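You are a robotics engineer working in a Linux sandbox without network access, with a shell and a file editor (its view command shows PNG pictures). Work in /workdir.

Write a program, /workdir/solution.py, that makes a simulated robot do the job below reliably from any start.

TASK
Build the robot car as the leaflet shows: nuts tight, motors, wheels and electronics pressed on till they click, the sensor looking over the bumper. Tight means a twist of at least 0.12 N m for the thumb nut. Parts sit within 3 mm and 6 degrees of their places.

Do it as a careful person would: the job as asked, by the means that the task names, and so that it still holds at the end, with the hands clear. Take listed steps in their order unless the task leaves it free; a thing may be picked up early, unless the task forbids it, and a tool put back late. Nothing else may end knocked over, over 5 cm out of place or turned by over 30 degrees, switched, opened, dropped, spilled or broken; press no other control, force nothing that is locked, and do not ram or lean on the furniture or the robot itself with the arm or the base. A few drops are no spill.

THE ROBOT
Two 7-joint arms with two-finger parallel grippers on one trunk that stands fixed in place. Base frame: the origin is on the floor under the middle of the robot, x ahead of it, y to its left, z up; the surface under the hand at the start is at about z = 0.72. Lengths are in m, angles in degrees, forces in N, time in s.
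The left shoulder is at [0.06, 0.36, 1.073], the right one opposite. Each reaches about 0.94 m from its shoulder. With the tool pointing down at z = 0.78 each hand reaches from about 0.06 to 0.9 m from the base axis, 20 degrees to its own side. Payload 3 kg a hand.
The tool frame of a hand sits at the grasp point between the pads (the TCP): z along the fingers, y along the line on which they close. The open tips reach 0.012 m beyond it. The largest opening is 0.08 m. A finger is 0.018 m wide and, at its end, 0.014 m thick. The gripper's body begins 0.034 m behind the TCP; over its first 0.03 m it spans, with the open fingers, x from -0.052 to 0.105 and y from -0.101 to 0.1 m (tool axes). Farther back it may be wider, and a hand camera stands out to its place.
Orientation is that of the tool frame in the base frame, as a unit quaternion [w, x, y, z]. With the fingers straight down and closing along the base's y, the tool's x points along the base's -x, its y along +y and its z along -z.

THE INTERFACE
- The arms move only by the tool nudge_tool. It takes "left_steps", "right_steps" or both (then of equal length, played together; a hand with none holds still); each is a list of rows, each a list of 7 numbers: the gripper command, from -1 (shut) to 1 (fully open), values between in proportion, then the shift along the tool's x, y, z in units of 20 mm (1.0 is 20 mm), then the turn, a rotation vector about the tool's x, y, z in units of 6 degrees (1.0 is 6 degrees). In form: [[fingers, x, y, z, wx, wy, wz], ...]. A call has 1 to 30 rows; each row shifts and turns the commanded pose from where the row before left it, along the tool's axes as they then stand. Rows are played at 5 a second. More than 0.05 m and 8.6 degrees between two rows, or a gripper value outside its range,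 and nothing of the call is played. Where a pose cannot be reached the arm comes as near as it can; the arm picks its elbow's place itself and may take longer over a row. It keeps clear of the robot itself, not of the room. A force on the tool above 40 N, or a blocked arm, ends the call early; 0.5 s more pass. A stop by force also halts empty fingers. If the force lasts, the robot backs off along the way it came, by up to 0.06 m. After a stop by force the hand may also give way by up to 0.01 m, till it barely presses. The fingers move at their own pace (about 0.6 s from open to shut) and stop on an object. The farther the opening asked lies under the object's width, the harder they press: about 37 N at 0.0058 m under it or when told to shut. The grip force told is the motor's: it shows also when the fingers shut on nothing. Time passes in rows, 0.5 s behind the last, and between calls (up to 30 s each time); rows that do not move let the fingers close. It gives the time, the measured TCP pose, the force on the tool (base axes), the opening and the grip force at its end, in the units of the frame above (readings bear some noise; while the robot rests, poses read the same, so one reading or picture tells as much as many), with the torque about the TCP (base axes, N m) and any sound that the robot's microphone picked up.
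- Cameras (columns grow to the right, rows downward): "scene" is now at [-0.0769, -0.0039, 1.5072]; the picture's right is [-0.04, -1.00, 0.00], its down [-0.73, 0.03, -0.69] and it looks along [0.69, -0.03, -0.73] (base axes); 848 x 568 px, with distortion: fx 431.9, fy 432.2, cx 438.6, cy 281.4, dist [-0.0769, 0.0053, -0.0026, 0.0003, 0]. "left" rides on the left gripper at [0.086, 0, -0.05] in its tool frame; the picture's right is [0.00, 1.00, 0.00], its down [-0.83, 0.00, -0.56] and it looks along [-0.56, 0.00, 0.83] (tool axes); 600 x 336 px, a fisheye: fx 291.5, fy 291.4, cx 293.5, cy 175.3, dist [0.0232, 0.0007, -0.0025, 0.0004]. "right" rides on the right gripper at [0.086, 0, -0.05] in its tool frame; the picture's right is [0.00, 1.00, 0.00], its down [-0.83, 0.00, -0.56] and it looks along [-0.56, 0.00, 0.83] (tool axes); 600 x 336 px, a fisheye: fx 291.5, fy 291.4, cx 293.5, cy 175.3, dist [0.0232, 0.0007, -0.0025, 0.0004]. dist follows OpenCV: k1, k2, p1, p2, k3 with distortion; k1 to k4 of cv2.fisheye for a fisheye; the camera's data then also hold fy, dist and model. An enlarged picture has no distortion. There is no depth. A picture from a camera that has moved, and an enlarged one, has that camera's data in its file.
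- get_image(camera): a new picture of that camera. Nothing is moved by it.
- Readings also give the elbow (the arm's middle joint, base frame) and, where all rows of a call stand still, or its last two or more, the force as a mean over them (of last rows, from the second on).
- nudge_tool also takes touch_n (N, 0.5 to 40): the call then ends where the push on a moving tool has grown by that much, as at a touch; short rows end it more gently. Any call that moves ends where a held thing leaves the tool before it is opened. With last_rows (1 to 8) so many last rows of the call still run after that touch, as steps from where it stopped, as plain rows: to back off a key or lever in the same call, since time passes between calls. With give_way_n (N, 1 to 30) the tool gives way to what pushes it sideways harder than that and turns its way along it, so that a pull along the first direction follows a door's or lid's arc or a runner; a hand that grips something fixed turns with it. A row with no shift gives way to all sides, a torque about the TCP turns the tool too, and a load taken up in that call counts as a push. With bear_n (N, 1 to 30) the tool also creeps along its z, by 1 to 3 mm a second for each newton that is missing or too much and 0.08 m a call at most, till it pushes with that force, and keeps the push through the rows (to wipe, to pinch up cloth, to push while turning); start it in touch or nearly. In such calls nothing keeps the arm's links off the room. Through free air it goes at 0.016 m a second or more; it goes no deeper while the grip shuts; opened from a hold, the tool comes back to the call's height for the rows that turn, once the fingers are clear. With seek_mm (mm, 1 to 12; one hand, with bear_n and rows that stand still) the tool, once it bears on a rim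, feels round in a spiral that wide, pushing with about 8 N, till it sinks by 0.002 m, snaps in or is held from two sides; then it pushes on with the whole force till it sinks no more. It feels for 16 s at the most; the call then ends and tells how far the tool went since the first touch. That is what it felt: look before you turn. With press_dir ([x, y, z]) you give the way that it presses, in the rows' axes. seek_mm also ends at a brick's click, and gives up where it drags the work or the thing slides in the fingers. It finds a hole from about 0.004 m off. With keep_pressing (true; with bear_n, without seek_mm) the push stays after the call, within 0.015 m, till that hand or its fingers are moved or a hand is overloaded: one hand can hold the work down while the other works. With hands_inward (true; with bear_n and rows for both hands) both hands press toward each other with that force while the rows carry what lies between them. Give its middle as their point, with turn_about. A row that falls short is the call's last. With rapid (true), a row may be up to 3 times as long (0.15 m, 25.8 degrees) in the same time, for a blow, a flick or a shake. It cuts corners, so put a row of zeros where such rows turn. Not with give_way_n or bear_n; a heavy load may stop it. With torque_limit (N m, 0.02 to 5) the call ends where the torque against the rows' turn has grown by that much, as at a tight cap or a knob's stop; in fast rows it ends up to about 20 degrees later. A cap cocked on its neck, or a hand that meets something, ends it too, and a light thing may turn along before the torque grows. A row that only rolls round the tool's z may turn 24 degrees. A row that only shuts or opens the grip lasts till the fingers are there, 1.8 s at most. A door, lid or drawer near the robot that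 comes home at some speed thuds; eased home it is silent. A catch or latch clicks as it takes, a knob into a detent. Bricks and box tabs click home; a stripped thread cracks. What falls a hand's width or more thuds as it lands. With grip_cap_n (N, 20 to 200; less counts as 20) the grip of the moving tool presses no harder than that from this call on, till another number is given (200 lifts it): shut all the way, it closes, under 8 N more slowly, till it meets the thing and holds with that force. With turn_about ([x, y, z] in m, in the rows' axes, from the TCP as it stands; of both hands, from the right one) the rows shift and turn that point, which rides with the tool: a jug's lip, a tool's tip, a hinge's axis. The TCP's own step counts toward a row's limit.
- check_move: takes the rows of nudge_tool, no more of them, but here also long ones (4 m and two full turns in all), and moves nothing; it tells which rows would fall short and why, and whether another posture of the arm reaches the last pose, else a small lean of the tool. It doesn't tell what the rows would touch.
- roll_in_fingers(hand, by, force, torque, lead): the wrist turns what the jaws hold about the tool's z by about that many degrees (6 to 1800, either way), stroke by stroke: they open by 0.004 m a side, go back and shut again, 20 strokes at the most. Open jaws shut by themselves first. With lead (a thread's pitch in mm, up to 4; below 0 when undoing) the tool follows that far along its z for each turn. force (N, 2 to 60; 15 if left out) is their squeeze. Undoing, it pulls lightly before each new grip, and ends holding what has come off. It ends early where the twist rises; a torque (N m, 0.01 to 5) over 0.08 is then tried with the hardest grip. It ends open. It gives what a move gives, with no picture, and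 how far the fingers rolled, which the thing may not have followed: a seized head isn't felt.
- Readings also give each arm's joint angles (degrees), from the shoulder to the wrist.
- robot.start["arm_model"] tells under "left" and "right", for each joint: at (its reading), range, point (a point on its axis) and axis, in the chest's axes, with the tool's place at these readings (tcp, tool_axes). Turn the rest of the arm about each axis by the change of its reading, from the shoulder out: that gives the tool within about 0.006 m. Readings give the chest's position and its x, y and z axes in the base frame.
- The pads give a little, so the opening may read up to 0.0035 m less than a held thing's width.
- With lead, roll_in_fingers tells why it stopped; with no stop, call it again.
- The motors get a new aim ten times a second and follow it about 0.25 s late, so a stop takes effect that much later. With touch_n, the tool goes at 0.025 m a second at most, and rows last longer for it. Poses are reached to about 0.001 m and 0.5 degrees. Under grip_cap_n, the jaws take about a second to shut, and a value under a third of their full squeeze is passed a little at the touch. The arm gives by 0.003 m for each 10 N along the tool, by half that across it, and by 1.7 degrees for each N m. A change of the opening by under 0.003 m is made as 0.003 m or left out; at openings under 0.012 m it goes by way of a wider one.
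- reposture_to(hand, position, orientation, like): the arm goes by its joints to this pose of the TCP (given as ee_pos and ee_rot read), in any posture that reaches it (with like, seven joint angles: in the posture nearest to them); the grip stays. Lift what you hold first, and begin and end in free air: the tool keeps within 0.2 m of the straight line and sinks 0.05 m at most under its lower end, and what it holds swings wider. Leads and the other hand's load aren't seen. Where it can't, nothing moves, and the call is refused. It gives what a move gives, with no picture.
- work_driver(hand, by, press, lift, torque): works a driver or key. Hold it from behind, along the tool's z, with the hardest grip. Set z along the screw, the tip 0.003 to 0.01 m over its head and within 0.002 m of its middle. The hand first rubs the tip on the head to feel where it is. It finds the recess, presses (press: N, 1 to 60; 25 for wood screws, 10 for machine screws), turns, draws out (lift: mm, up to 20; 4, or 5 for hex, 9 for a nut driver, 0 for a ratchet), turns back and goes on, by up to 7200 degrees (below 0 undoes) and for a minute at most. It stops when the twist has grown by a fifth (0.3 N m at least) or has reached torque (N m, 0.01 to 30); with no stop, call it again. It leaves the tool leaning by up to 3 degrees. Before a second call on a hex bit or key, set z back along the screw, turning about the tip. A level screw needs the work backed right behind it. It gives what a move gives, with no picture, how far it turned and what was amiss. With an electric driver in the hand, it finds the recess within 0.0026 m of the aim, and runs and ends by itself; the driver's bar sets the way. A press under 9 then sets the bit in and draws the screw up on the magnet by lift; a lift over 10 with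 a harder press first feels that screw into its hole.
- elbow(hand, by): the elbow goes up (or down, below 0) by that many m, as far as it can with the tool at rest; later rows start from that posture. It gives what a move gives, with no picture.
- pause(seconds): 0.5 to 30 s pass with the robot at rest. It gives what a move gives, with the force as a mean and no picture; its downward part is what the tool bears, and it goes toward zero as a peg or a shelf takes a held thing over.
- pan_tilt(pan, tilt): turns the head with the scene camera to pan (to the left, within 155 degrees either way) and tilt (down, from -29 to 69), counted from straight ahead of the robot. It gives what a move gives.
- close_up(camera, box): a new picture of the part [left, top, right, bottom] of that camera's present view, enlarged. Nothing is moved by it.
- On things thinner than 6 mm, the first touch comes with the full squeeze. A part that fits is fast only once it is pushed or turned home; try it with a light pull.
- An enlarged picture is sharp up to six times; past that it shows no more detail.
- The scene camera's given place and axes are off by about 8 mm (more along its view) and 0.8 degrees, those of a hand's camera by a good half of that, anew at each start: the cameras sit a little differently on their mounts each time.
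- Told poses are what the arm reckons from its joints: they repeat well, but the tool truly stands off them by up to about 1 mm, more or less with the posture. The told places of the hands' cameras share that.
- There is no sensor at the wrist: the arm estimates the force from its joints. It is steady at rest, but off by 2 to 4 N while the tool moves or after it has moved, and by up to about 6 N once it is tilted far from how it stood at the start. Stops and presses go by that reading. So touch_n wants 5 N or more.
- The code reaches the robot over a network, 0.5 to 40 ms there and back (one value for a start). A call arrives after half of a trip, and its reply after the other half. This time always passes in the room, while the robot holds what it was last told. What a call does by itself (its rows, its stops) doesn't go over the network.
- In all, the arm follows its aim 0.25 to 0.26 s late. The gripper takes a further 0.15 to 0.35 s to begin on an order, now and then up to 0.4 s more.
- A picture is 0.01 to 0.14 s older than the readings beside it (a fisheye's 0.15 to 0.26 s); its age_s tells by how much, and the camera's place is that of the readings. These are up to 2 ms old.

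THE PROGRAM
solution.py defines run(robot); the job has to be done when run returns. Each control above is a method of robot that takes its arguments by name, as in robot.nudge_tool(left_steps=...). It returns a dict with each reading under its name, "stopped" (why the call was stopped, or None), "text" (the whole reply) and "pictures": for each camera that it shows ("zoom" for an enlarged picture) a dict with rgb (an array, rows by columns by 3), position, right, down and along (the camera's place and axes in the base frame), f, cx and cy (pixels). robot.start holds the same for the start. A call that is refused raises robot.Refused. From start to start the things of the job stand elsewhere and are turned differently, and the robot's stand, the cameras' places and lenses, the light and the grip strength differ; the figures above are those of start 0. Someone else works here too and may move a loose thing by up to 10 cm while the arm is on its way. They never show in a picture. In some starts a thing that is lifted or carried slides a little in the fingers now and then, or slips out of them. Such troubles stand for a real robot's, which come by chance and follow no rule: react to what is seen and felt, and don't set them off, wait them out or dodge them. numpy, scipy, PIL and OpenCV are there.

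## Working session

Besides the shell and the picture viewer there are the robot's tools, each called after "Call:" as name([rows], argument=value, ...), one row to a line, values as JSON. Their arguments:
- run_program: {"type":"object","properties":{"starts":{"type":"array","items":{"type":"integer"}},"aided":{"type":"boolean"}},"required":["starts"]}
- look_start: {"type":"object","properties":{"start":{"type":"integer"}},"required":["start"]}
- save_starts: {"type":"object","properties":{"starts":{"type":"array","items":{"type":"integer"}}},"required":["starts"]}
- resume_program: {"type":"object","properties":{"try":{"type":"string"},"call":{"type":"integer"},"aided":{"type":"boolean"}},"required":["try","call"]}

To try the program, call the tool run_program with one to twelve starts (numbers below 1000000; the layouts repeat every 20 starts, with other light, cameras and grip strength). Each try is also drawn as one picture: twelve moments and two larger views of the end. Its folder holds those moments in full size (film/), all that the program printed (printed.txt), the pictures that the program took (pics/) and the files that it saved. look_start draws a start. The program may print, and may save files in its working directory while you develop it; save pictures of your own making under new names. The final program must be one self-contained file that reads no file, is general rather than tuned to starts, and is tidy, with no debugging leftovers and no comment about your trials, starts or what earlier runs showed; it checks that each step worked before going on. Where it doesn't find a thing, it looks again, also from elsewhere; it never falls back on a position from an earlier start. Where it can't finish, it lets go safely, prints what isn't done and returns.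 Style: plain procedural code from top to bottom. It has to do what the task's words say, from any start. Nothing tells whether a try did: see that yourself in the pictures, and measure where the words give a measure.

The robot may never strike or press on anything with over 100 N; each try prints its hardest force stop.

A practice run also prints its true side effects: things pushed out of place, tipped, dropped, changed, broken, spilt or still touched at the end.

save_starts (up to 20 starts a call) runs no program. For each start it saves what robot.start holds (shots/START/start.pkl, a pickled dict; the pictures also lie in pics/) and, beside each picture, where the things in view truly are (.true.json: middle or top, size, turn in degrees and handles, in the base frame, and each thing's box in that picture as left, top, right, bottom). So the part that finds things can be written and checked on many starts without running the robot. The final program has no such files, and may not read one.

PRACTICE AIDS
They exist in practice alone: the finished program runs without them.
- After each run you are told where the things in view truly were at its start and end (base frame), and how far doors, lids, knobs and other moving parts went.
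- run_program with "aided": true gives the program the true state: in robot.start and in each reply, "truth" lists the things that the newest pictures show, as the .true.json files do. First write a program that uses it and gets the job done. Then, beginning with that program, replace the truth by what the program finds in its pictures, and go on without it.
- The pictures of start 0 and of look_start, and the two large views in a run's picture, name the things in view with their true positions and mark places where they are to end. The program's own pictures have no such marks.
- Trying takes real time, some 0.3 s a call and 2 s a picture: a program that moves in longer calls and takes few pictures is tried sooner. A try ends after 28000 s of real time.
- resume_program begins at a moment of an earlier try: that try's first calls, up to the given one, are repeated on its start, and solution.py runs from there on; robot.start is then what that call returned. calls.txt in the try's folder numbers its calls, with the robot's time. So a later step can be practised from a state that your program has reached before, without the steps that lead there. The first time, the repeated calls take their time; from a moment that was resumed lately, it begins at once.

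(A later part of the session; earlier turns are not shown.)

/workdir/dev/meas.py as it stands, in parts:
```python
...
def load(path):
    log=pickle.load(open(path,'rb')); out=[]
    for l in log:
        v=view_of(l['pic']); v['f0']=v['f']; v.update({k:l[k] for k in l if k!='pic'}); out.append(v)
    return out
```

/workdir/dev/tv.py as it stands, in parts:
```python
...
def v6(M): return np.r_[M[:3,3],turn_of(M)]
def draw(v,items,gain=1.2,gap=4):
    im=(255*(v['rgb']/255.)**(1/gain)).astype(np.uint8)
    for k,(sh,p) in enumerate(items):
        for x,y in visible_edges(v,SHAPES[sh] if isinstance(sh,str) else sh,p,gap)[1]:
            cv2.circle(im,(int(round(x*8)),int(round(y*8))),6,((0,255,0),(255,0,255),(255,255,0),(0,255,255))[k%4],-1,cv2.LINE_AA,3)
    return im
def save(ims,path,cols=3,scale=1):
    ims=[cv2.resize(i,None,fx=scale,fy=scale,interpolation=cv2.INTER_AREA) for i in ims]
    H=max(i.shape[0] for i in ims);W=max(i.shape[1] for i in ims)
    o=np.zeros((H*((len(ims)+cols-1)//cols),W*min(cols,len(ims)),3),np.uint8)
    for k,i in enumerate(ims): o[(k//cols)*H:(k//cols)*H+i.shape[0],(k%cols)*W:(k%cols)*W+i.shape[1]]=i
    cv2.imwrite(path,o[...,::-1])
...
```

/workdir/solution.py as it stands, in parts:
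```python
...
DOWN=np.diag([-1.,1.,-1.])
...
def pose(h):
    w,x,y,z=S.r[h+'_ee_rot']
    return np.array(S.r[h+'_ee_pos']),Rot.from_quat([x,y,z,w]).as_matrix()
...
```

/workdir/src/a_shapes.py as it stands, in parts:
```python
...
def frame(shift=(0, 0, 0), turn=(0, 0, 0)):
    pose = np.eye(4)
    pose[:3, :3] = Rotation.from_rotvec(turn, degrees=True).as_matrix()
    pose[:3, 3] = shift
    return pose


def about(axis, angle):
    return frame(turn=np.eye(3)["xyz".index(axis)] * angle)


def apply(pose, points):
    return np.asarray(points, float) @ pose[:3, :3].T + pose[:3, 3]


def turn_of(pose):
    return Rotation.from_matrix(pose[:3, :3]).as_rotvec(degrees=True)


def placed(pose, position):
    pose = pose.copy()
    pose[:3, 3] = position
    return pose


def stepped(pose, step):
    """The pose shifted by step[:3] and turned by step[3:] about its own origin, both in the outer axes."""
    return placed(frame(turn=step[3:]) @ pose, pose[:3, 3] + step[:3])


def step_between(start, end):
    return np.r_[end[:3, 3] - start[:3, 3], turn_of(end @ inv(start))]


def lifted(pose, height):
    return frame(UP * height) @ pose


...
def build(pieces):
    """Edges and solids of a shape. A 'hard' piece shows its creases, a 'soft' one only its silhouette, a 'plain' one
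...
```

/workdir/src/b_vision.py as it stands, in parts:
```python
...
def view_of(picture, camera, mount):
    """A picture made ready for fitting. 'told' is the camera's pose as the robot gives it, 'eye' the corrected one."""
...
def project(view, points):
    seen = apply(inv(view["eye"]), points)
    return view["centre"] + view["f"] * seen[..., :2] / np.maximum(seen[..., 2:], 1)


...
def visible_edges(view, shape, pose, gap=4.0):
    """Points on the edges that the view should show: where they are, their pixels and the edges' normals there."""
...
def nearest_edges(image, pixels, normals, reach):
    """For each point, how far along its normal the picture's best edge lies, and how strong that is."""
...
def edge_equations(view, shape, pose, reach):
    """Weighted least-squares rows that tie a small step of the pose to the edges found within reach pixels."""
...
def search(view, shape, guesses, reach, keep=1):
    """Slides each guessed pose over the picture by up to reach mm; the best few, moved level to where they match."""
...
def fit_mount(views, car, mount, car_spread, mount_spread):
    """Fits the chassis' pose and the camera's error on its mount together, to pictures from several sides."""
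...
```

View /tmp/a.png

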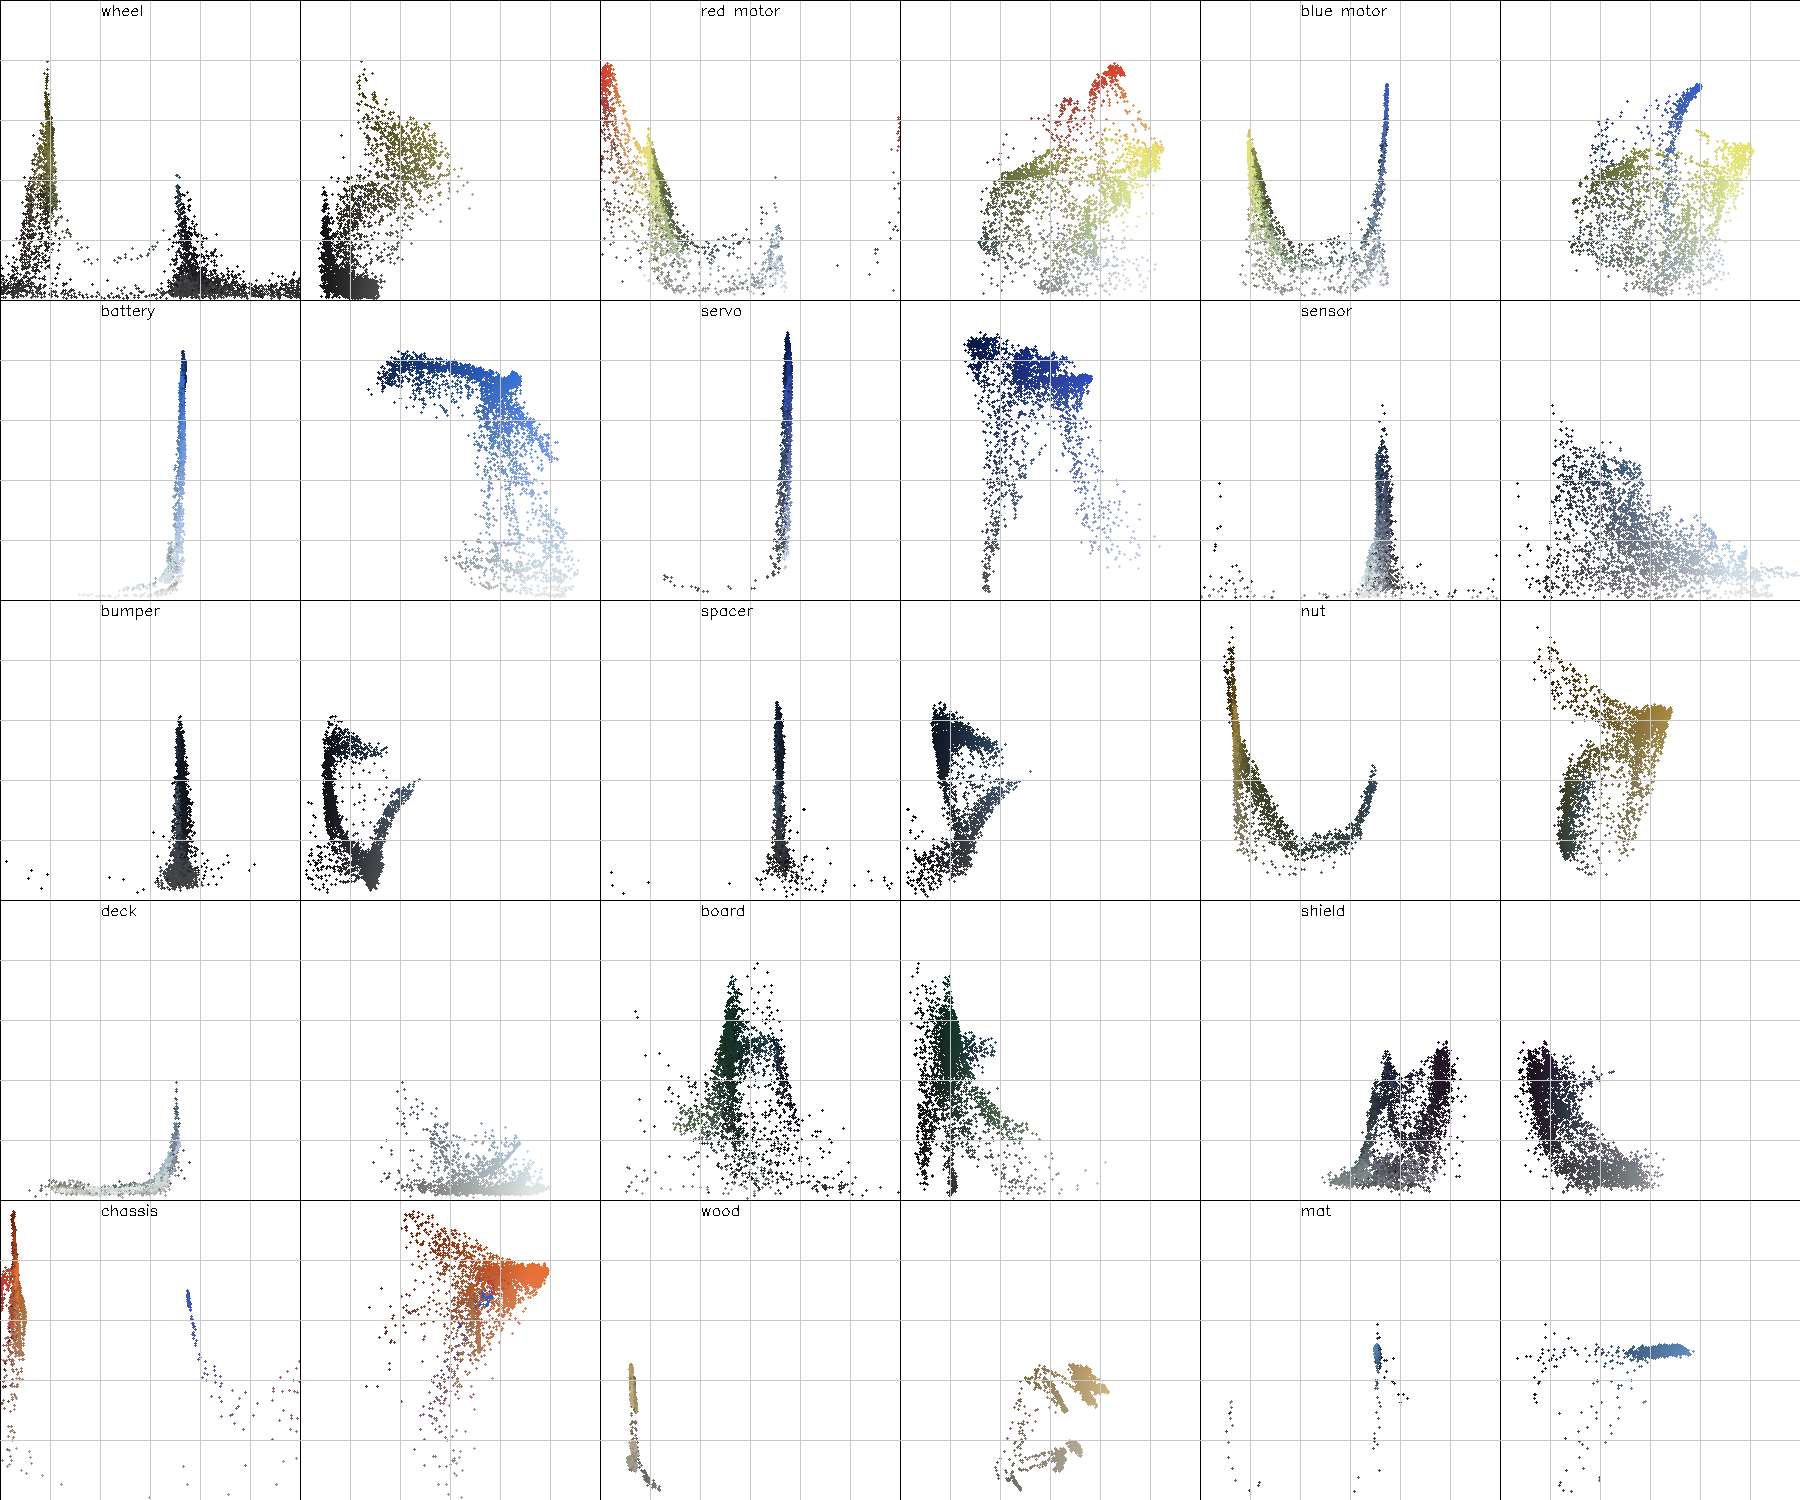

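```bash
cd /workdir && cat > src/c_robot.py <<'E'


# ---------------------------------------------------------------- moving and taking pictures

def remember(reply):
    for hand in HANDS:
        if hand + "_ee_pos" in reply:
            w, x, y, z = reply[hand + "_ee_rot"]
            turn = Rotation.from_quat([x, y, z, w]).as_rotvec(degrees=True)
            now["tool"][hand] = frame(np.array(reply[hand + "_ee_pos"]) * 1000, turn)
            now["width"][hand] = reply[hand + "_width"] * 1000
            now["force"][hand] = np.array(reply.get(hand + "_mean force", reply[hand + "_ft_force"]))
    return reply


def call(control, **arguments):
    return remember(getattr(now["robot"], control)(**arguments))


def shoulder(hand):
    return np.array(now["robot"].start["arm_model"][hand]["point"][0]) * 1000 + \
        np.array(now["robot"].start["chest position"]) * 1000


def stretch(hand, pose):
    """The distance from the shoulder to the wrist for this pose of the tool."""
    arm = apply(pose, (0, 0, -207)) - shoulder(hand)
    along = arm @ pose[:3, 2]
    return np.hypot(np.sqrt(arm @ arm - along ** 2) - 88, along)


def twist(hand, pose):
    """How far the last joint stands from the middle of its range, and the tool's heading counted without wrapping."""
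    arm = apply(pose, (0, 0, -207)) - shoulder(hand)
    middle = np.degrees(np.arctan2(arm[1], arm[0])) - 45 * SIDE[hand]
    off = (np.degrees(np.arctan2(pose[1, 1] * 0 - pose[0, 1] - pose[1, 0], pose[1, 1] - pose[0, 0])) - middle + 180) % 360 - 180
    return off, middle + off


def reachable(hand, pose):
    return 330 < stretch(hand, pose) < 712 and abs(twist(hand, pose)[0]) < 155


def row(hand, step=np.zeros(6)):
    return [float(v) for v in (now["opening"][hand] / 40 - 1, *(step[:3] / 20), *(step[3:] / 6))]


def rows_between(hand, start, goal, pace):
    """Rows along a straight line, with the wrist turning the way that keeps it off its stop."""
    yaw = twist(hand, goal)[1] - twist(hand, start)[1]
    lean = turn_of(about("z", -yaw) @ goal @ inv(start))
    shift = goal[:3, 3] - start[:3, 3]
    count = int(max(norm(shift) / pace, (abs(yaw) + norm(lean)) / 8)) + 1
    poses = [placed(about("z", yaw * t) @ frame(turn=lean * t) @ start, start[:3, 3] + shift * t)
             for t in np.linspace(0, 1, count + 1)]
    return [row(hand, step_between(np.eye(4), inv(a) @ b)) for a, b in zip(poses, poses[1:])]


def play(hand, rows, **options):
    for first in range(0, len(rows), 30):
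        reply = call("nudge_tool", **{hand + "_steps": rows[first:first + 30]}, **options)
        if reply["stopped"]:
            break
    return reply


def move(hand, *goals, pace=45, rest=2, **options):
    """Goes through the poses in turn and rests for so many rows."""
    stops = [now["tool"][hand], *goals]
    rows = [r for a, b in zip(stops, stops[1:]) for r in rows_between(hand, a, b, pace)]
    return play(hand, rows + [row(hand)] * rest, **options)


def settle(hand, goal):
    """Goes to the pose as exactly as the arm can."""
    for _ in range(4):
        miss = np.abs(step_between(now["tool"][hand], goal))
        if miss[:3].max() < 0.55 and miss[3:].max() < 0.35:
            break
        move(hand, goal)
    return norm(step_between(now["tool"][hand], goal)[:3]) < 2


def set_opening(hand, opening, **options):
    now["opening"][hand] = float(np.clip(opening, 0, 80))
    return play(hand, [row(hand)] * 5, **options)


def travel(hand, goal):
    """Up over everything on the mat, across, and down to the pose. The other hand gets out of the way first."""
    for other in HANDS:
        if other != hand:
            park(other)
    cross(hand, goal)


def cross(hand, goal):
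    start, height = now["tool"][hand], now["car"][2, 3] + now["clearance"]
    ends = [lifted(pose, max(height - pose[2, 3], 0)) for pose in (start, goal)]
    far = norm(goal[:2, 3] - start[:2, 3]) > 15 or norm(step_between(start, goal)[3:]) > 10
    reply = move(hand, *ends * int(far), goal)
    if reply["stopped"]:
        raise RuntimeError(f"the {hand} hand was stopped on its way: {reply['stopped']}")


def park(hand):
    """To the hand's own side, out of the head camera's view, in an easy posture."""
    spot = placed(DOWN, shoulder(hand) + (340, 130 * SIDE[hand], -40))
    if norm(now["tool"][hand][:3, 3] - spot[:3, 3]) > 20:
        cross(hand, spot)


def eye_of(camera):
    """Where the camera is told to be."""
    return now["lens"][camera] if camera == "scene" else now["tool"][camera] @ now["lens"][camera]


def hand_pieces(tool, width):
    return [(SHAPES["finger"], tool @ about("z", angle) @ frame((0, width / 2, 0))) for angle in (0, 180)]


def snap(camera, points, margin=8):
    """An enlarged picture of those points."""
    wide = now["robot"].start["pictures"][camera]
    seen = apply(inv(eye_of(camera) @ now["mount"][camera]), points)
    aside = norm(seen[:, :2], axis=1) + 1e-9
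    angle = np.minimum(np.arctan2(aside, seen[:, 2]), 1.2)
    radius = angle if wide.get("model") == "fisheye" else np.tan(angle) * (1 + wide["dist"][0] * angle ** 2)
    pixels = (wide["cx"], wide["cy"]) + wide["f"] * seen[:, :2] * (radius / aside)[:, None]
    size = np.array(wide["rgb"].shape[1::-1])
    half = np.clip(np.ptp(pixels, axis=0) / 2 + margin * wide["f"] / norm(seen, axis=1).min(), 45, size / 2)
    centre = np.clip((pixels.min(0) + pixels.max(0)) / 2, half, size - half)
    reply = call("close_up", camera=camera, box=[int(v) for v in (*(centre - half), *(centre + half))])
    view = view_of(reply["pictures"]["zoom"], camera, now["mount"][camera])
    if camera in HANDS:
        view["tool"] = view["told"] @ inv(now["lens"][camera])
    return view
E
cat > dev/z_cal.py <<'E'

import pickle,time
np.set_printoptions(precision=2,suppress=True,linewidth=200)
def begin(robot):
    now.update(robot=robot,tool={},width={},force={},opening={h:80. for h in HANDS},mount={c:np.eye(4) for c in HANDS+('scene',)},clearance=100,lens={})
    remember(robot.start)
    for c in HANDS+('scene',):
        t=view_of(robot.start['pictures'][c],c,np.eye(4))['told']; now['lens'][c]=t if c=='scene' else inv(now['tool'][c])@t
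def run(robot):
    begin(robot); log=[]
    b=[t for t in robot.start['truth'] if t['name']=='bumper bar'][0]['centre']
    C=frame((b[0]*1000+154,b[1]*1000-225,768)); now['car']=C
    def keep(name,h,v): log.append(dict(name=name,hand=h,width=now['width'][h],**{k:v[k] for k in('told','f','centre','rgb','tool')}))
    for h in HANDS:
        s=SIDE[h]; print(h,now['lens'][h][:3,3])
        for k,(x,y,z,yaw,tilt) in enumerate(((-70,0,170,0,0),(-70,110,150,0,0),(-70,-100,150,0,0),(-120,0,110,0,0),(-10,30,170,0,10),(0,60,150,-90,0),(-60,60,160,-90,0),(40,60,160,-90,0),(0,40,160,-150,10),(-60,-40,160,45,0),(0,20,180,-30,34),(-130,0,130,0,-20))):
            g=C@frame((x,y*s,z),(0,0,yaw*s))@DOWN@about('y',tilt)
            if not reachable(h,g): print('skip',k,stretch(h,g),twist(h,g)); continue
            travel(h,g); play(h,[row(h)])
            keep(k,h,snap(h,apply(C,SHAPES['chassis']['points']),15))
            if k in (0,):
                for w in (50,20):
                    set_opening(h,w); play(h,[row(h)]*2)
                    keep('fingers',h,snap(h,np.vstack([apply(p,s_['corners'][0]) for s_,p in hand_pieces(now['tool'][h],w)])))
                now['opening'][h]=80.
    pickle.dump(dict(C=C,log=log),open('log.pkl','wb'))
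E
cat src/[a-c]_*.py dev/z_cal.py > solution.py
```

```text
(no output)
```

Call:
run_program(starts=[44,46,48,57,22,39], aided=true)

```text
start 44: the program ran to its end; ended at 109 s after 83 calls; force stops 0; side effects: none; picture: runs/009_start44/film.png
truly, at the start (base frame, m): battery pack middle [0.522, 0.195, 0.749], turned -90.0 degrees; bumper bar middle [0.377, 0.165, 0.747], turned -90.0 degrees; upper deck middle [0.445, -0.328, 0.749], turned -90.0 degrees; deck spacer middle [0.522, 0.115, 0.753], turned -90.0 degrees; deck spacer middle [0.492, 0.07, 0.753], turned -90.0 degrees; deck spacer middle [0.462, 0.115, 0.753], turned -90.0 degrees; deck spacer middle [0.432, 0.07, 0.753], turned -90.0 degrees; red banded motor middle [0.612, 0.125, 0.751], turned -90.0 degrees; car wheel middle [0.611, 0.208, 0.773], turned -180.0 degrees; blue banded motor middle [0.612, -0.245, 0.751], turned -90.0 degrees; car wheel middle [0.611, -0.328, 0.773], turned 0.0 degrees; thumb nut middle [0.385, 0.018, 0.745], turned -90.0 degrees; thumb nut middle [0.385, -0.034, 0.745], turned -90.0 degrees; thumb nut middle [0.385, -0.086, 0.745], turned -90.0 degrees; thumb nut middle [0.385, -0.138, 0.745], turned -90.0 degrees; control board middle [0.502, -0.23, 0.752], turned -90.0 degrees
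truly, at the end (base frame, m): battery pack middle [0.522, 0.195, 0.749], turned -90.0 degrees; bumper bar middle [0.377, 0.165, 0.747], turned -90.0 degrees; upper deck middle [0.445, -0.328, 0.749], turned -90.0 degrees; deck spacer middle [0.522, 0.115, 0.753], turned -90.0 degrees; deck spacer middle [0.492, 0.07, 0.753], turned -90.0 degrees; deck spacer middle [0.462, 0.115, 0.753], turned -90.0 degrees; deck spacer middle [0.432, 0.07, 0.753], turned -90.0 degrees; red banded motor middle [0.612, 0.125, 0.751], turned -90.0 degrees; car wheel middle [0.611, 0.208, 0.773], turned -180.0 degrees; blue banded motor middle [0.612, -0.245, 0.751], turned -90.0 degrees; car wheel middle [0.611, -0.328, 0.773], turned 0.0 degrees; thumb nut middle [0.385, 0.018, 0.745], turned -90.0 degrees; thumb nut middle [0.385, -0.034, 0.745], turned -90.0 degrees; thumb nut middle [0.385, -0.086, 0.745], turned -90.0 degrees; thumb nut middle [0.385, -0.138, 0.745], turned -90.0 degrees; control board middle [0.502, -0.23, 0.752], turned -90.0 degrees
left [ 84.8   0.4 -50.6]
right [ 87.     0.5  -50.73]
skip 11 318.11442804158344 (np.float64(-92.99149807788746), np.float64(0.0))

start 46: the program ran to its end; ended at 110 s after 86 calls; force stops 0; side effects: none; picture: runs/009_start46/film.png
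truly, at the start (base frame, m): battery pack middle [0.522, 0.295, 0.749], turned -90.0 degrees; bumper bar middle [0.377, 0.265, 0.747], turned -90.0 degrees; upper deck middle [0.445, -0.228, 0.749], turned -90.0 degrees; deck spacer middle [0.522, 0.215, 0.753], turned -90.0 degrees; deck spacer middle [0.492, 0.17, 0.753], turned -90.0 degrees; deck spacer middle [0.462, 0.215, 0.753], turned -90.0 degrees; deck spacer middle [0.432, 0.17, 0.753], turned -90.0 degrees; red banded motor middle [0.612, 0.225, 0.751], turned -90.0 degrees; car wheel middle [0.611, 0.308, 0.773], turned 180.0 degrees; blue banded motor middle [0.612, -0.145, 0.751], turned -90.0 degrees; car wheel middle [0.611, -0.228, 0.773], turned 0.0 degrees; thumb nut middle [0.385, 0.118, 0.745], turned -90.0 degrees; thumb nut middle [0.385, 0.066, 0.745], turned -90.0 degrees; thumb nut middle [0.385, 0.014, 0.745], turned -90.0 degrees; thumb nut middle [0.385, -0.038, 0.745], turned -90.0 degrees; control board middle [0.502, -0.13, 0.752], turned -90.0 degrees
truly, at the end (base frame, m): battery pack middle [0.522, 0.295, 0.749], turned -90.0 degrees; bumper bar middle [0.377, 0.265, 0.747], turned -90.0 degrees; upper deck middle [0.445, -0.228, 0.749], turned -90.0 degrees; deck spacer middle [0.522, 0.215, 0.753], turned -90.0 degrees; deck spacer middle [0.492, 0.17, 0.753], turned -90.0 degrees; deck spacer middle [0.462, 0.215, 0.753], turned -90.0 degrees; deck spacer middle [0.432, 0.17, 0.753], turned -90.0 degrees; red banded motor middle [0.612, 0.225, 0.751], turned -90.0 degrees; car wheel middle [0.611, 0.308, 0.773], turned 180.0 degrees; blue banded motor middle [0.612, -0.145, 0.751], turned -90.0 degrees; car wheel middle [0.611, -0.228, 0.773], turned 0.0 degrees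; thumb nut middle [0.385, 0.118, 0.745], turned -90.0 degrees; thumb nut middle [0.385, 0.066, 0.745], turned -90.0 degrees; thumb nut middle [0.385, 0.014, 0.745], turned -90.0 degrees; thumb nut middle [0.385, -0.038, 0.745], turned -90.0 degrees; control board middle [0.502, -0.13, 0.752], turned -90.0 degrees
left [ 85.3   -0.34 -50.7 ]
right [ 86.5    0.63 -50.83]

start 48: the program ran to its end; ended at 106 s after 83 calls; force stops 0; side effects: none; picture: runs/009_start48/film.png
truly, at the start (base frame, m): battery pack middle [0.522, 0.195, 0.749], turned -90.0 degrees; bumper bar middle [0.377, 0.165, 0.747], turned -90.0 degrees; upper deck middle [0.445, -0.328, 0.749], turned -90.0 degrees; deck spacer middle [0.522, 0.115, 0.753], turned -90.0 degrees; deck spacer middle [0.492, 0.07, 0.753], turned -90.0 degrees; deck spacer middle [0.462, 0.115, 0.753], turned -90.0 degrees; deck spacer middle [0.432, 0.07, 0.753], turned -90.0 degrees; red banded motor middle [0.612, 0.125, 0.751], turned -90.0 degrees; car wheel middle [0.611, 0.208, 0.773], turned 180.0 degrees; blue banded motor middle [0.612, -0.245, 0.751], turned -90.0 degrees; car wheel middle [0.611, -0.328, 0.773], turned 0.0 degrees; thumb nut middle [0.385, 0.018, 0.745], turned -90.0 degrees; thumb nut middle [0.385, -0.034, 0.745], turned -90.0 degrees; thumb nut middle [0.385, -0.086, 0.745], turned -90.0 degrees; thumb nut middle [0.385, -0.138, 0.745], turned -90.0 degrees; control board middle [0.502, -0.23, 0.752], turned -90.0 degrees
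truly, at the end (base frame, m): battery pack middle [0.522, 0.195, 0.749], turned -90.0 degrees; bumper bar middle [0.377, 0.165, 0.747], turned -90.0 degrees; upper deck middle [0.445, -0.328, 0.749], turned -90.0 degrees; deck spacer middle [0.522, 0.115, 0.753], turned -90.0 degrees; deck spacer middle [0.492, 0.07, 0.753], turned -90.0 degrees; deck spacer middle [0.462, 0.115, 0.753], turned -90.0 degrees; deck spacer middle [0.432, 0.07, 0.753], turned -90.0 degrees; red banded motor middle [0.612, 0.125, 0.751], turned -90.0 degrees; car wheel middle [0.611, 0.208, 0.773], turned 180.0 degrees; blue banded motor middle [0.612, -0.245, 0.751], turned -90.0 degrees; car wheel middle [0.611, -0.328, 0.773], turned 0.0 degrees; thumb nut middle [0.385, 0.018, 0.745], turned -90.0 degrees; thumb nut middle [0.385, -0.034, 0.745], turned -90.0 degrees; thumb nut middle [0.385, -0.086, 0.745], turned -90.0 degrees; thumb nut middle [0.385, -0.138, 0.745], turned -90.0 degrees; control board middle [0.502, -0.23, 0.752], turned -90.0 degrees
left [ 85.5  -0.7 -50.8]
right [ 86.3   0.6 -50.9]
skip 11 318.2557951795201 (np.float64(-92.99045107309009), np.float64(0.0))

start 57: the program ran to its end; ended at 105 s after 83 calls; force stops 0; side effects: none; picture: runs/009_start57/film.png
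truly, at the start (base frame, m): battery pack middle [0.522, 0.195, 0.749], turned -90.0 degrees; bumper bar middle [0.377, 0.165, 0.747], turned -90.0 degrees; upper deck middle [0.445, -0.328, 0.749], turned -90.0 degrees; deck spacer middle [0.522, 0.115, 0.753], turned -90.0 degrees; deck spacer middle [0.492, 0.07, 0.753], turned -90.0 degrees; deck spacer middle [0.462, 0.115, 0.753], turned -90.0 degrees; deck spacer middle [0.432, 0.07, 0.753], turned -90.0 degrees; red banded motor middle [0.612, 0.125, 0.751], turned -90.0 degrees; car wheel middle [0.611, 0.208, 0.773], turned -180.0 degrees; blue banded motor middle [0.612, -0.245, 0.751], turned -90.0 degrees; car wheel middle [0.611, -0.328, 0.773], turned 0.0 degrees; thumb nut middle [0.385, 0.018, 0.745], turned -90.0 degrees; thumb nut middle [0.385, -0.034, 0.745], turned -90.0 degrees; thumb nut middle [0.385, -0.086, 0.745], turned -90.0 degrees; thumb nut middle [0.385, -0.138, 0.745], turned -90.0 degrees; control board middle [0.502, -0.23, 0.752], turned -90.0 degrees
truly, at the end (base frame, m): battery pack middle [0.522, 0.195, 0.749], turned -90.0 degrees; bumper bar middle [0.377, 0.165, 0.747], turned -90.0 degrees; upper deck middle [0.445, -0.328, 0.749], turned -90.0 degrees; deck spacer middle [0.522, 0.115, 0.753], turned -90.0 degrees; deck spacer middle [0.492, 0.07, 0.753], turned -90.0 degrees; deck spacer middle [0.462, 0.115, 0.753], turned -90.0 degrees; deck spacer middle [0.432, 0.07, 0.753], turned -90.0 degrees; red banded motor middle [0.612, 0.125, 0.751], turned -90.0 degrees; car wheel middle [0.611, 0.208, 0.773], turned -180.0 degrees; blue banded motor middle [0.612, -0.245, 0.751], turned -90.0 degrees; car wheel middle [0.611, -0.328, 0.773], turned 0.0 degrees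; thumb nut middle [0.385, 0.018, 0.745], turned -90.0 degrees; thumb nut middle [0.385, -0.034, 0.745], turned -90.0 degrees; thumb nut middle [0.385, -0.086, 0.745], turned -90.0 degrees; thumb nut middle [0.385, -0.138, 0.745], turned -90.0 degrees; control board middle [0.502, -0.23, 0.752], turned -90.0 degrees
left [ 87.4   0.8 -50.7]
right [ 85.9   -0.73 -50.97]
skip 11 318.2557951795201 (np.float64(-92.99045107309009), np.float64(0.0))

start 22: the program ran to its end; ended at 112 s after 86 calls; force stops 0; side effects: none; picture: runs/009_start22/film.png
truly, at the start (base frame, m): battery pack middle [0.572, 0.245, 0.749], turned -90.0 degrees; bumper bar middle [0.427, 0.215, 0.747], turned -90.0 degrees; upper deck middle [0.495, -0.278, 0.749], turned -90.0 degrees; deck spacer middle [0.572, 0.165, 0.753], turned -90.0 degrees; deck spacer middle [0.542, 0.12, 0.753], turned -90.0 degrees; deck spacer middle [0.512, 0.165, 0.753], turned -90.0 degrees; deck spacer middle [0.482, 0.12, 0.753], turned -90.0 degrees; red banded motor middle [0.662, 0.175, 0.751], turned -90.0 degrees; car wheel middle [0.661, 0.258, 0.773], turned 180.0 degrees; blue banded motor middle [0.662, -0.195, 0.751], turned -90.0 degrees; car wheel middle [0.661, -0.278, 0.773], turned 0.0 degrees; thumb nut middle [0.435, 0.068, 0.745], turned -90.0 degrees; thumb nut middle [0.435, 0.016, 0.745], turned -90.0 degrees; thumb nut middle [0.435, -0.036, 0.745], turned -90.0 degrees; thumb nut middle [0.435, -0.088, 0.745], turned -90.0 degrees; control board middle [0.552, -0.18, 0.752], turned -90.0 degrees
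truly, at the end (base frame, m): battery pack middle [0.572, 0.245, 0.749], turned -90.0 degrees; bumper bar middle [0.427, 0.215, 0.747], turned -90.0 degrees; upper deck middle [0.495, -0.278, 0.749], turned -90.0 degrees; deck spacer middle [0.572, 0.165, 0.753], turned -90.0 degrees; deck spacer middle [0.542, 0.12, 0.753], turned -90.0 degrees; deck spacer middle [0.512, 0.165, 0.753], turned -90.0 degrees; deck spacer middle [0.482, 0.12, 0.753], turned -90.0 degrees; red banded motor middle [0.662, 0.175, 0.751], turned -90.0 degrees; car wheel middle [0.661, 0.258, 0.773], turned 180.0 degrees; blue banded motor middle [0.662, -0.195, 0.751], turned -90.0 degrees; car wheel middle [0.661, -0.278, 0.773], turned 0.0 degrees; thumb nut middle [0.435, 0.068, 0.745], turned -90.0 degrees; thumb nut middle [0.435, 0.016, 0.745], turned -90.0 degrees; thumb nut middle [0.435, -0.036, 0.745], turned -90.0 degrees; thumb nut middle [0.435, -0.088, 0.745], turned -90.0 degrees; control board middle [0.552, -0.18, 0.752], turned -90.0 degrees
left [ 87.    -0.63 -51.  ]
right [ 85.5  -0.2 -50.6]

start 39: the program ran to its end; ended at 110 s after 86 calls; force stops 0; side effects: none; picture: runs/009_start39/film.png
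truly, at the start (base frame, m): battery pack middle [0.572, 0.245, 0.749], turned -90.0 degrees; bumper bar middle [0.427, 0.215, 0.747], turned -90.0 degrees; upper deck middle [0.495, -0.278, 0.749], turned -90.0 degrees; deck spacer middle [0.572, 0.165, 0.753], turned -90.0 degrees; deck spacer middle [0.542, 0.12, 0.753], turned -90.0 degrees; deck spacer middle [0.512, 0.165, 0.753], turned -90.0 degrees; deck spacer middle [0.482, 0.12, 0.753], turned -90.0 degrees; red banded motor middle [0.662, 0.175, 0.751], turned -90.0 degrees; car wheel middle [0.661, 0.258, 0.773], turned 180.0 degrees; blue banded motor middle [0.662, -0.195, 0.751], turned -90.0 degrees; car wheel middle [0.661, -0.278, 0.773], turned 0.0 degrees; thumb nut middle [0.435, 0.068, 0.745], turned -90.0 degrees; thumb nut middle [0.435, 0.016, 0.745], turned -90.0 degrees; thumb nut middle [0.435, -0.036, 0.745], turned -90.0 degrees; thumb nut middle [0.435, -0.088, 0.745], turned -90.0 degrees; control board middle [0.552, -0.18, 0.752], turned -90.0 degrees
truly, at the end (base frame, m): battery pack middle [0.572, 0.245, 0.749], turned -90.0 degrees; bumper bar middle [0.427, 0.215, 0.747], turned -90.0 degrees; upper deck middle [0.495, -0.278, 0.749], turned -90.0 degrees; deck spacer middle [0.572, 0.165, 0.753], turned -90.0 degrees; deck spacer middle [0.542, 0.12, 0.753], turned -90.0 degrees; deck spacer middle [0.512, 0.165, 0.753], turned -90.0 degrees; deck spacer middle [0.482, 0.12, 0.753], turned -90.0 degrees; red banded motor middle [0.662, 0.175, 0.751], turned -90.0 degrees; car wheel middle [0.661, 0.258, 0.773], turned 180.0 degrees; blue banded motor middle [0.662, -0.195, 0.751], turned -90.0 degrees; car wheel middle [0.661, -0.278, 0.773], turned 0.0 degrees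; thumb nut middle [0.435, 0.068, 0.745], turned -90.0 degrees; thumb nut middle [0.435, 0.016, 0.745], turned -90.0 degrees; thumb nut middle [0.435, -0.036, 0.745], turned -90.0 degrees; thumb nut middle [0.435, -0.088, 0.745], turned -90.0 degrees; control board middle [0.552, -0.18, 0.752], turned -90.0 degrees
left [ 88.9   0.6 -49.3]
right [ 86.   -0.4 -50.8]
```

```bash
cd /workdir && cat > /tmp/t4.py <<'E'
exec(open('/workdir/dev/tv.py').read())
from scipy.optimize import least_squares
def mk(l,mount=np.eye(4)):
    T=l['told']; v=view_of(dict(position=T[:3,3]/1000,right=T[:3,0],down=T[:3,1],along=T[:3,2],rgb=l['rgb'],f=l['f'],cx=l['centre'][0],cy=l['centre'][1]),l['hand'],mount)
    v['tool']=l['tool']; v['width']=l['width']; v['name']=l['name']; return v
if __name__=='__main__':
  out={}
  for f in sorted(glob.glob('/workdir/runs/009_*/log.pkl')):
    D=pickle.load(open(f,'rb')); L=D['log']; C=D['C']; sh=SHAPES['chassis']
    for h in HANDS:
        vs=[mk(l) for l in L if l['name']!='fingers' and l['hand']==h]
        for v in vs:
            v['blockers']=[(s,p,4) for s,p in hand_pieces(v['tool'],v['width'])]
            v['own']=fit([v],sh,search(v,sh,[C],25)[0],[20,20,20,1,1,2],5)
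        def r(x):
            c=stepped(C,np.r_[x[:3],0,0,x[3]]); m=frame(x[4:7],x[7:])
            return np.concatenate([step_between(v['told']@m@inv(v['told'])@v['own'],c)*[1,1,.5,1,1,2] for v in vs]+[x[4:7]/10,x[7:]])
        x=least_squares(r,np.zeros(10),loss='soft_l1').x
        car,mount=fit_mount(vs,stepped(C,np.r_[x[:3],0,0,x[3]]),frame(x[4:7],x[7:]),[20,20,20,.1,.1,5],[8,8,8,.6,.6,.6])
        loc=np.array([step_between(car,fit([v],sh,car,[2,2,.05,.01,.01,1],2))[[0,1,5]] for v in vs])
        print(f[14:26],h,'car',step_between(C,car),'mount',v6(mount),'sd',loc.std(0),np.abs(loc).max(0))
        out[f,h]=(car,mount)
  pickle.dump(out,open('/tmp/cal9.pkl','wb'))
E
python3 /tmp/t4.py
cat > /tmp/t5.py <<'E'
__name__='x'
exec(open('/tmp/t4.py').read())
cal=pickle.load(open('/tmp/cal9.pkl','rb')); ims=[]
for (f,h),(car,mount) in cal.items():
    for l in pickle.load(open(f,'rb'))['log']:
        if l['name']=='fingers' and l['hand']==h and len(ims)<6:
            v=mk(l,mount); w=v['width']
            sh=build([('hard',box(-8.75,8.75,1.2,9.4,-5.5,12))])
            im=draw(v,[(sh,p) for _,p in hand_pieces(v['tool'],w)],gain=2,gap=8); print(w,v['f'],v['centre'])
            y=int(project(v,v['tool'][:3,3])[1]); ims.append(im[max(0,y-190):y+110])
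save(ims,'/tmp/a.png',2,1.4)
E
python3 /tmp/t5.py
```

```text
009_start22/ left car [-1.13 -0.63  2.25 -0.02  0.11 -0.12] mount [ 2.29  1.44 -9.21 -0.11 -0.15 -0.21] sd [0.15 0.37 0.04] [0.25 1.12 0.08]
009_start22/ right car [ 0.66  0.23  0.07  0.01 -0.   -0.03] mount [ 1.28  0.   -2.52 -0.02  0.07 -0.24] sd [0.06 0.11 0.02] [0.12 0.17 0.06]
009_start39/ left car [-0.38  0.33  0.37 -0.05  0.02 -0.04] mount [ 1.87  8.61  4.15 -0.18 -0.07  0.26] sd [0.1  0.12 0.04] [0.21 0.24 0.08]
009_start39/ right car [-0.18 -0.32  0.14 -0.03  0.14  0.06] mount [ 4.22  0.45  2.06 -0.5   0.14 -0.33] sd [0.15 0.1  0.02] [0.35 0.16 0.03]
009_start44/ left car [ 1.85  1.    0.86  0.01 -0.1   0.03] mount [-1.29  1.54 -0.8   0.13 -0.1   0.4 ] sd [0.13 0.07 0.03] [0.33 0.15 0.08]
009_start44/ right car [-0.74  0.37 -0.51  0.    0.02  0.01] mount [ 3.65  2.93 -3.63 -1.    0.01  0.41] sd [0.1  0.13 0.03] [0.2  0.29 0.05]
009_start46/ left car [ 0.3  -0.38  0.09  0.05 -0.04 -0.15] mount [ 2.05 -1.74  2.14 -0.51  0.26  0.31] sd [0.08 0.13 0.02] [0.14 0.2  0.03]
009_start46/ right car [-1.07  0.11 -0.41 -0.05  0.14  0.05] mount [ 0.83  2.58 -7.57 -0.05  0.48 -0.17] sd [0.15 0.16 0.03] [0.29 0.26 0.05]
009_start48/ left car [ 1.1  -0.13  0.49  0.08  0.02 -0.02] mount [-0.66  5.31 -2.05  0.27  0.12 -0.02] sd [0.09 0.12 0.02] [0.23 0.21 0.06]
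009_start48/ right car [ 0.13  0.94 -0.25  0.09  0.01  0.01] mount [ 1.74 -0.32 10.12 -0.21  0.12 -0.18] sd [0.11 0.08 0.02] [0.22 0.19 0.05]
009_start57/ left car [-0.77  0.69  0.4  -0.07 -0.   -0.12] mount [-0.21  3.85  6.11  0.06  0.1  -0.11] sd [0.1  0.11 0.03] [0.2  0.29 0.1 ]
009_start57/ right car [ 0.47  0.01  0.73 -0.01 -0.07  0.08] mount [-0.14  1.29 -9.42 -0.22  0.04  0.13] sd [0.08 0.05 0.03] [0.14 0.11 0.05]
50.0 484.8 [296.1 103.2]
20.0 725.9 [294.9  19.1]
50.0 478.9 [299.8 106.5]
20.0 714.3 [299.8  26.1]
50.1 488.7 [305.9 100.9]
19.900000000000002 733.4 [307.8  14.9]
```

View /tmp/a.png

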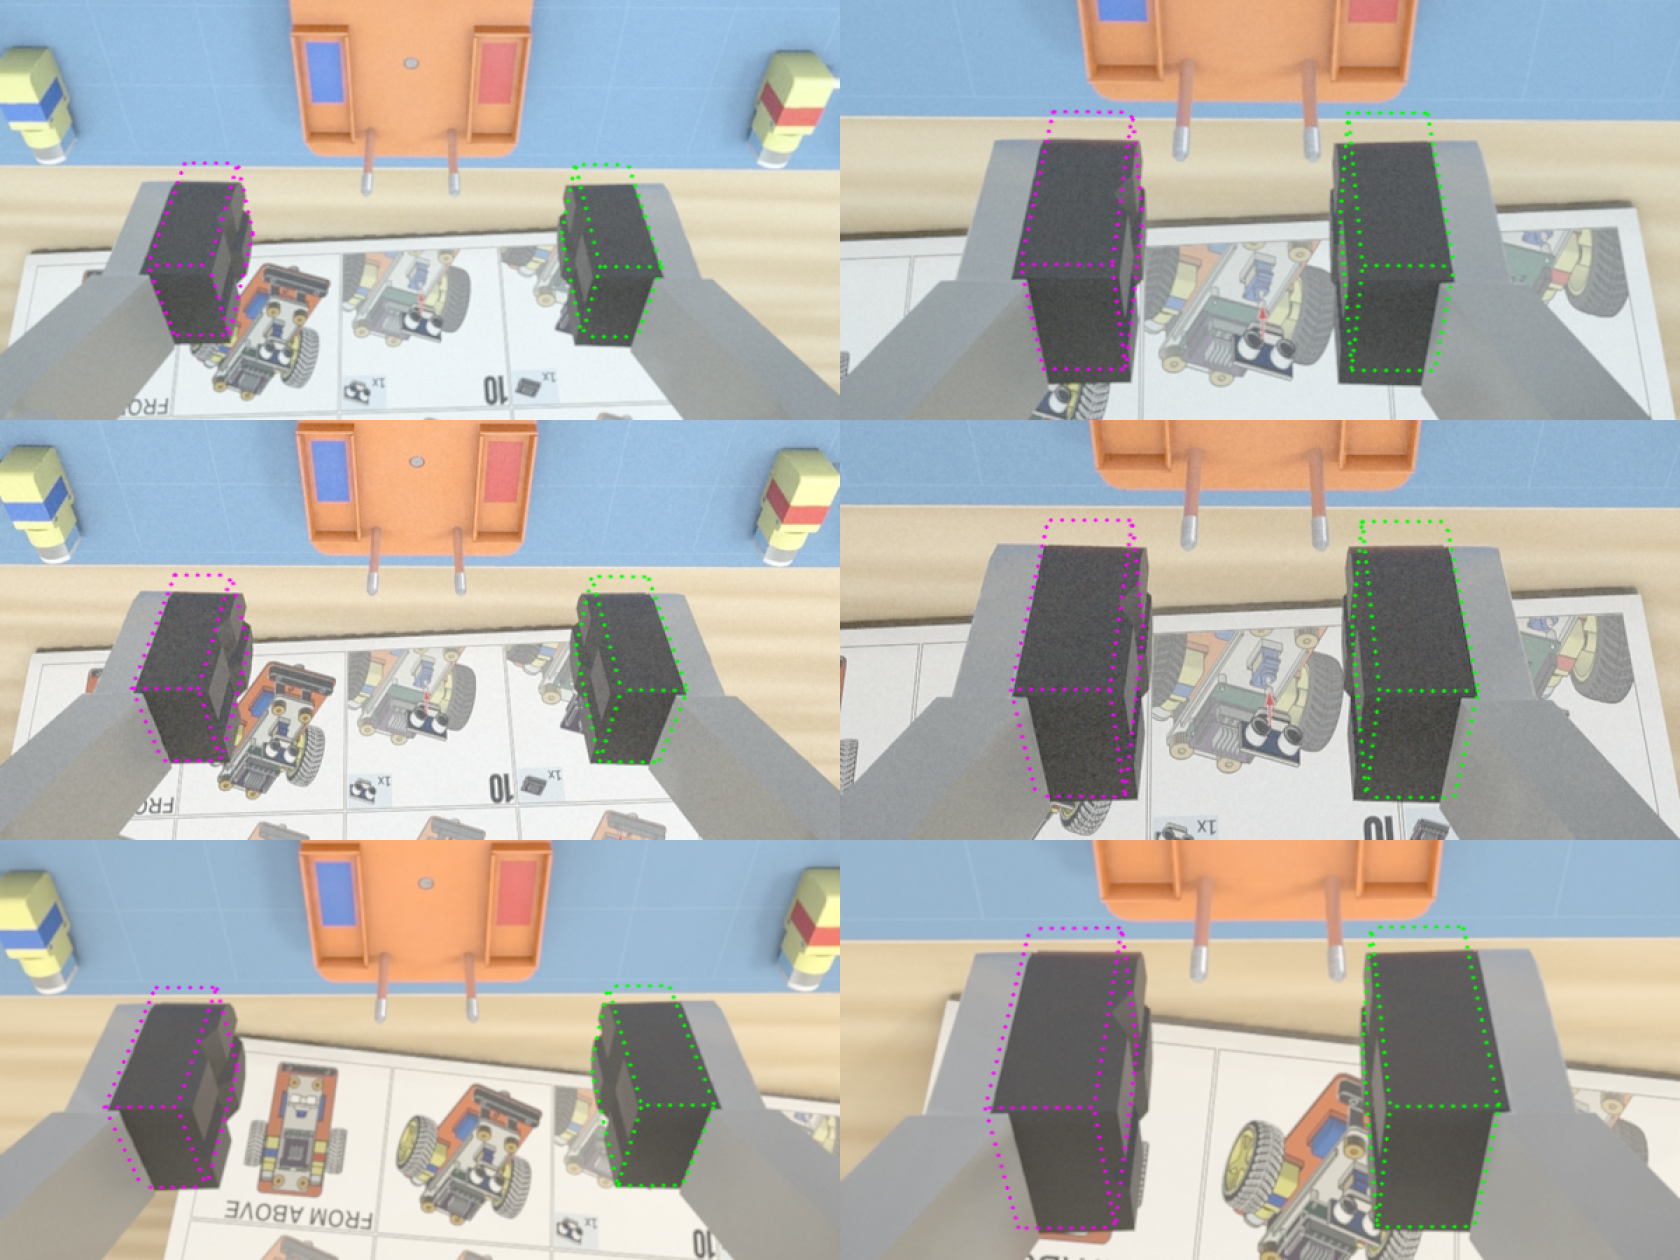

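```bash
cd /workdir && cat > /tmp/t6.py <<'E'
__name__='x'
exec(open('/tmp/t4.py').read())
cal=pickle.load(open('/tmp/cal9.pkl','rb')); sets=[]
for (f,h),(car,mount) in cal.items():
    sets.append([mk(l,mount) for l in pickle.load(open(f,'rb'))['log'] if l['name']=='fingers' and l['hand']==h])
def lines(g):
    yo,zt,zc,zd,yf,y2=g
    return [[(8.75,yo,-4.5),(8.75,yo,8)],[(8.75,2,zt),(8.75,13,zt)],[(8.75,2,zc),(8.75,8,zc)],[(-8.75,1.5,zd),(-8.75,7,zd)],[(8.75,yf,-3.5),(8.75,yf,7)],[(-7,y2,-5.5),(7,y2,-5.5)]]
def shape(g,w,only=None):
    P=[('plain',box(-1,1,-1,1,-60,-59))]
    for k,l in enumerate(lines(g)):
        if only is None or k==only:
            for s in(1,-1): P.append(('mark',(np.array(l)+(0,w/2,0))*(1,s,1),np.array([1,0,0])))
    sh=build(P); sh['middle']=np.zeros(3); return sh
g=np.array([9.4,9.3,-5.7,-5.7,14.3,8.2]); off=[np.zeros(6) for s in sets]
for it in range(6):
    for i,vs in enumerate(sets):
        for r in (10,6,4,3):
            A=[];B=[]
            for v in vs:
                p=v['tool']@frame(off[i][:3]); a,b=edge_equations(v,shape(g,v['width']),p,r); A.append(a[:,:3]@p[:3,:3]);B.append(b)
            off[i][:3]+=np.linalg.lstsq(np.vstack(A),np.concatenate(B),rcond=None)[0]
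    res=[]
    for k in range(6):
        num=[]
        for i,vs in enumerate(sets):
            for v in vs:
                p=v['tool']@frame(off[i][:3]); pts,px,n=visible_edges(v,shape(g,v['width'],k),p); o,s=nearest_edges(v['image'],px,n,6)
                loc=apply(inv(p),pts); d=np.zeros_like(loc)
                if k in(0,4,5): d[:,1]=np.sign(loc[:,1])
                else: d[:,2]=1
                j=((project(v,apply(p,loc+d*.01))-px)*n).sum(1)/.01
                if len(o): num.append((np.median(o/j),v['width'],np.median(s)))
        num=np.array(num); g[k]+=np.median(num[:,0]); res.append((num[:,0].std(),np.median(num[num[:,1]>30,0])-np.median(num[num[:,1]<30,0]),np.median(num[:,2]),num[:,2].min()))
    m=np.median(off,0); 
    if it<5: g[1:4]+=m[2]+m[0]*0; off=[o-[0,0,m[2],0,0,0] for o in off]
print(g); print(np.array(res).T); print(np.array(off)[:,:3].T, np.mean(off,0))
save([draw(v,[(shape(g,v['width']),v['tool']@frame(o[:3]))],gain=2,gap=10)[int(project(v,v['tool'][:3,3])[1])-150:][:250] for vs,o in list(zip(sets,off))[:2] for v in vs],'/tmp/a.png',2,1.4)
E
python3 /tmp/t6.py
```

```text
[ 9.4   9.08 -6.09 -6.08 14.22  8.55]
[[  0.04   0.05   0.04   0.04   0.05   0.16]
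 [ -0.05   0.01  -0.     0.03  -0.05   0.26]
 [100.96 116.01   8.23 153.61  51.53  94.59]
 [ 83.29  82.62   3.77  78.3   37.35  77.4 ]]
[[ 0.66 -0.73  0.29 -0.42 -1.48  0.71 -1.02  0.07 -1.01 -0.14  1.01 -0.27]
 [-0.34 -0.03  0.66 -0.41  0.74  0.47 -0.17  0.75 -0.47  0.78  1.05 -0.87]
 [-1.21  0.55  0.05 -0.26 -0.03  0.27  0.41 -0.33 -0.31  0.44  0.42 -0.39]] [-0.19  0.18 -0.03  0.    0.    0.  ]
```

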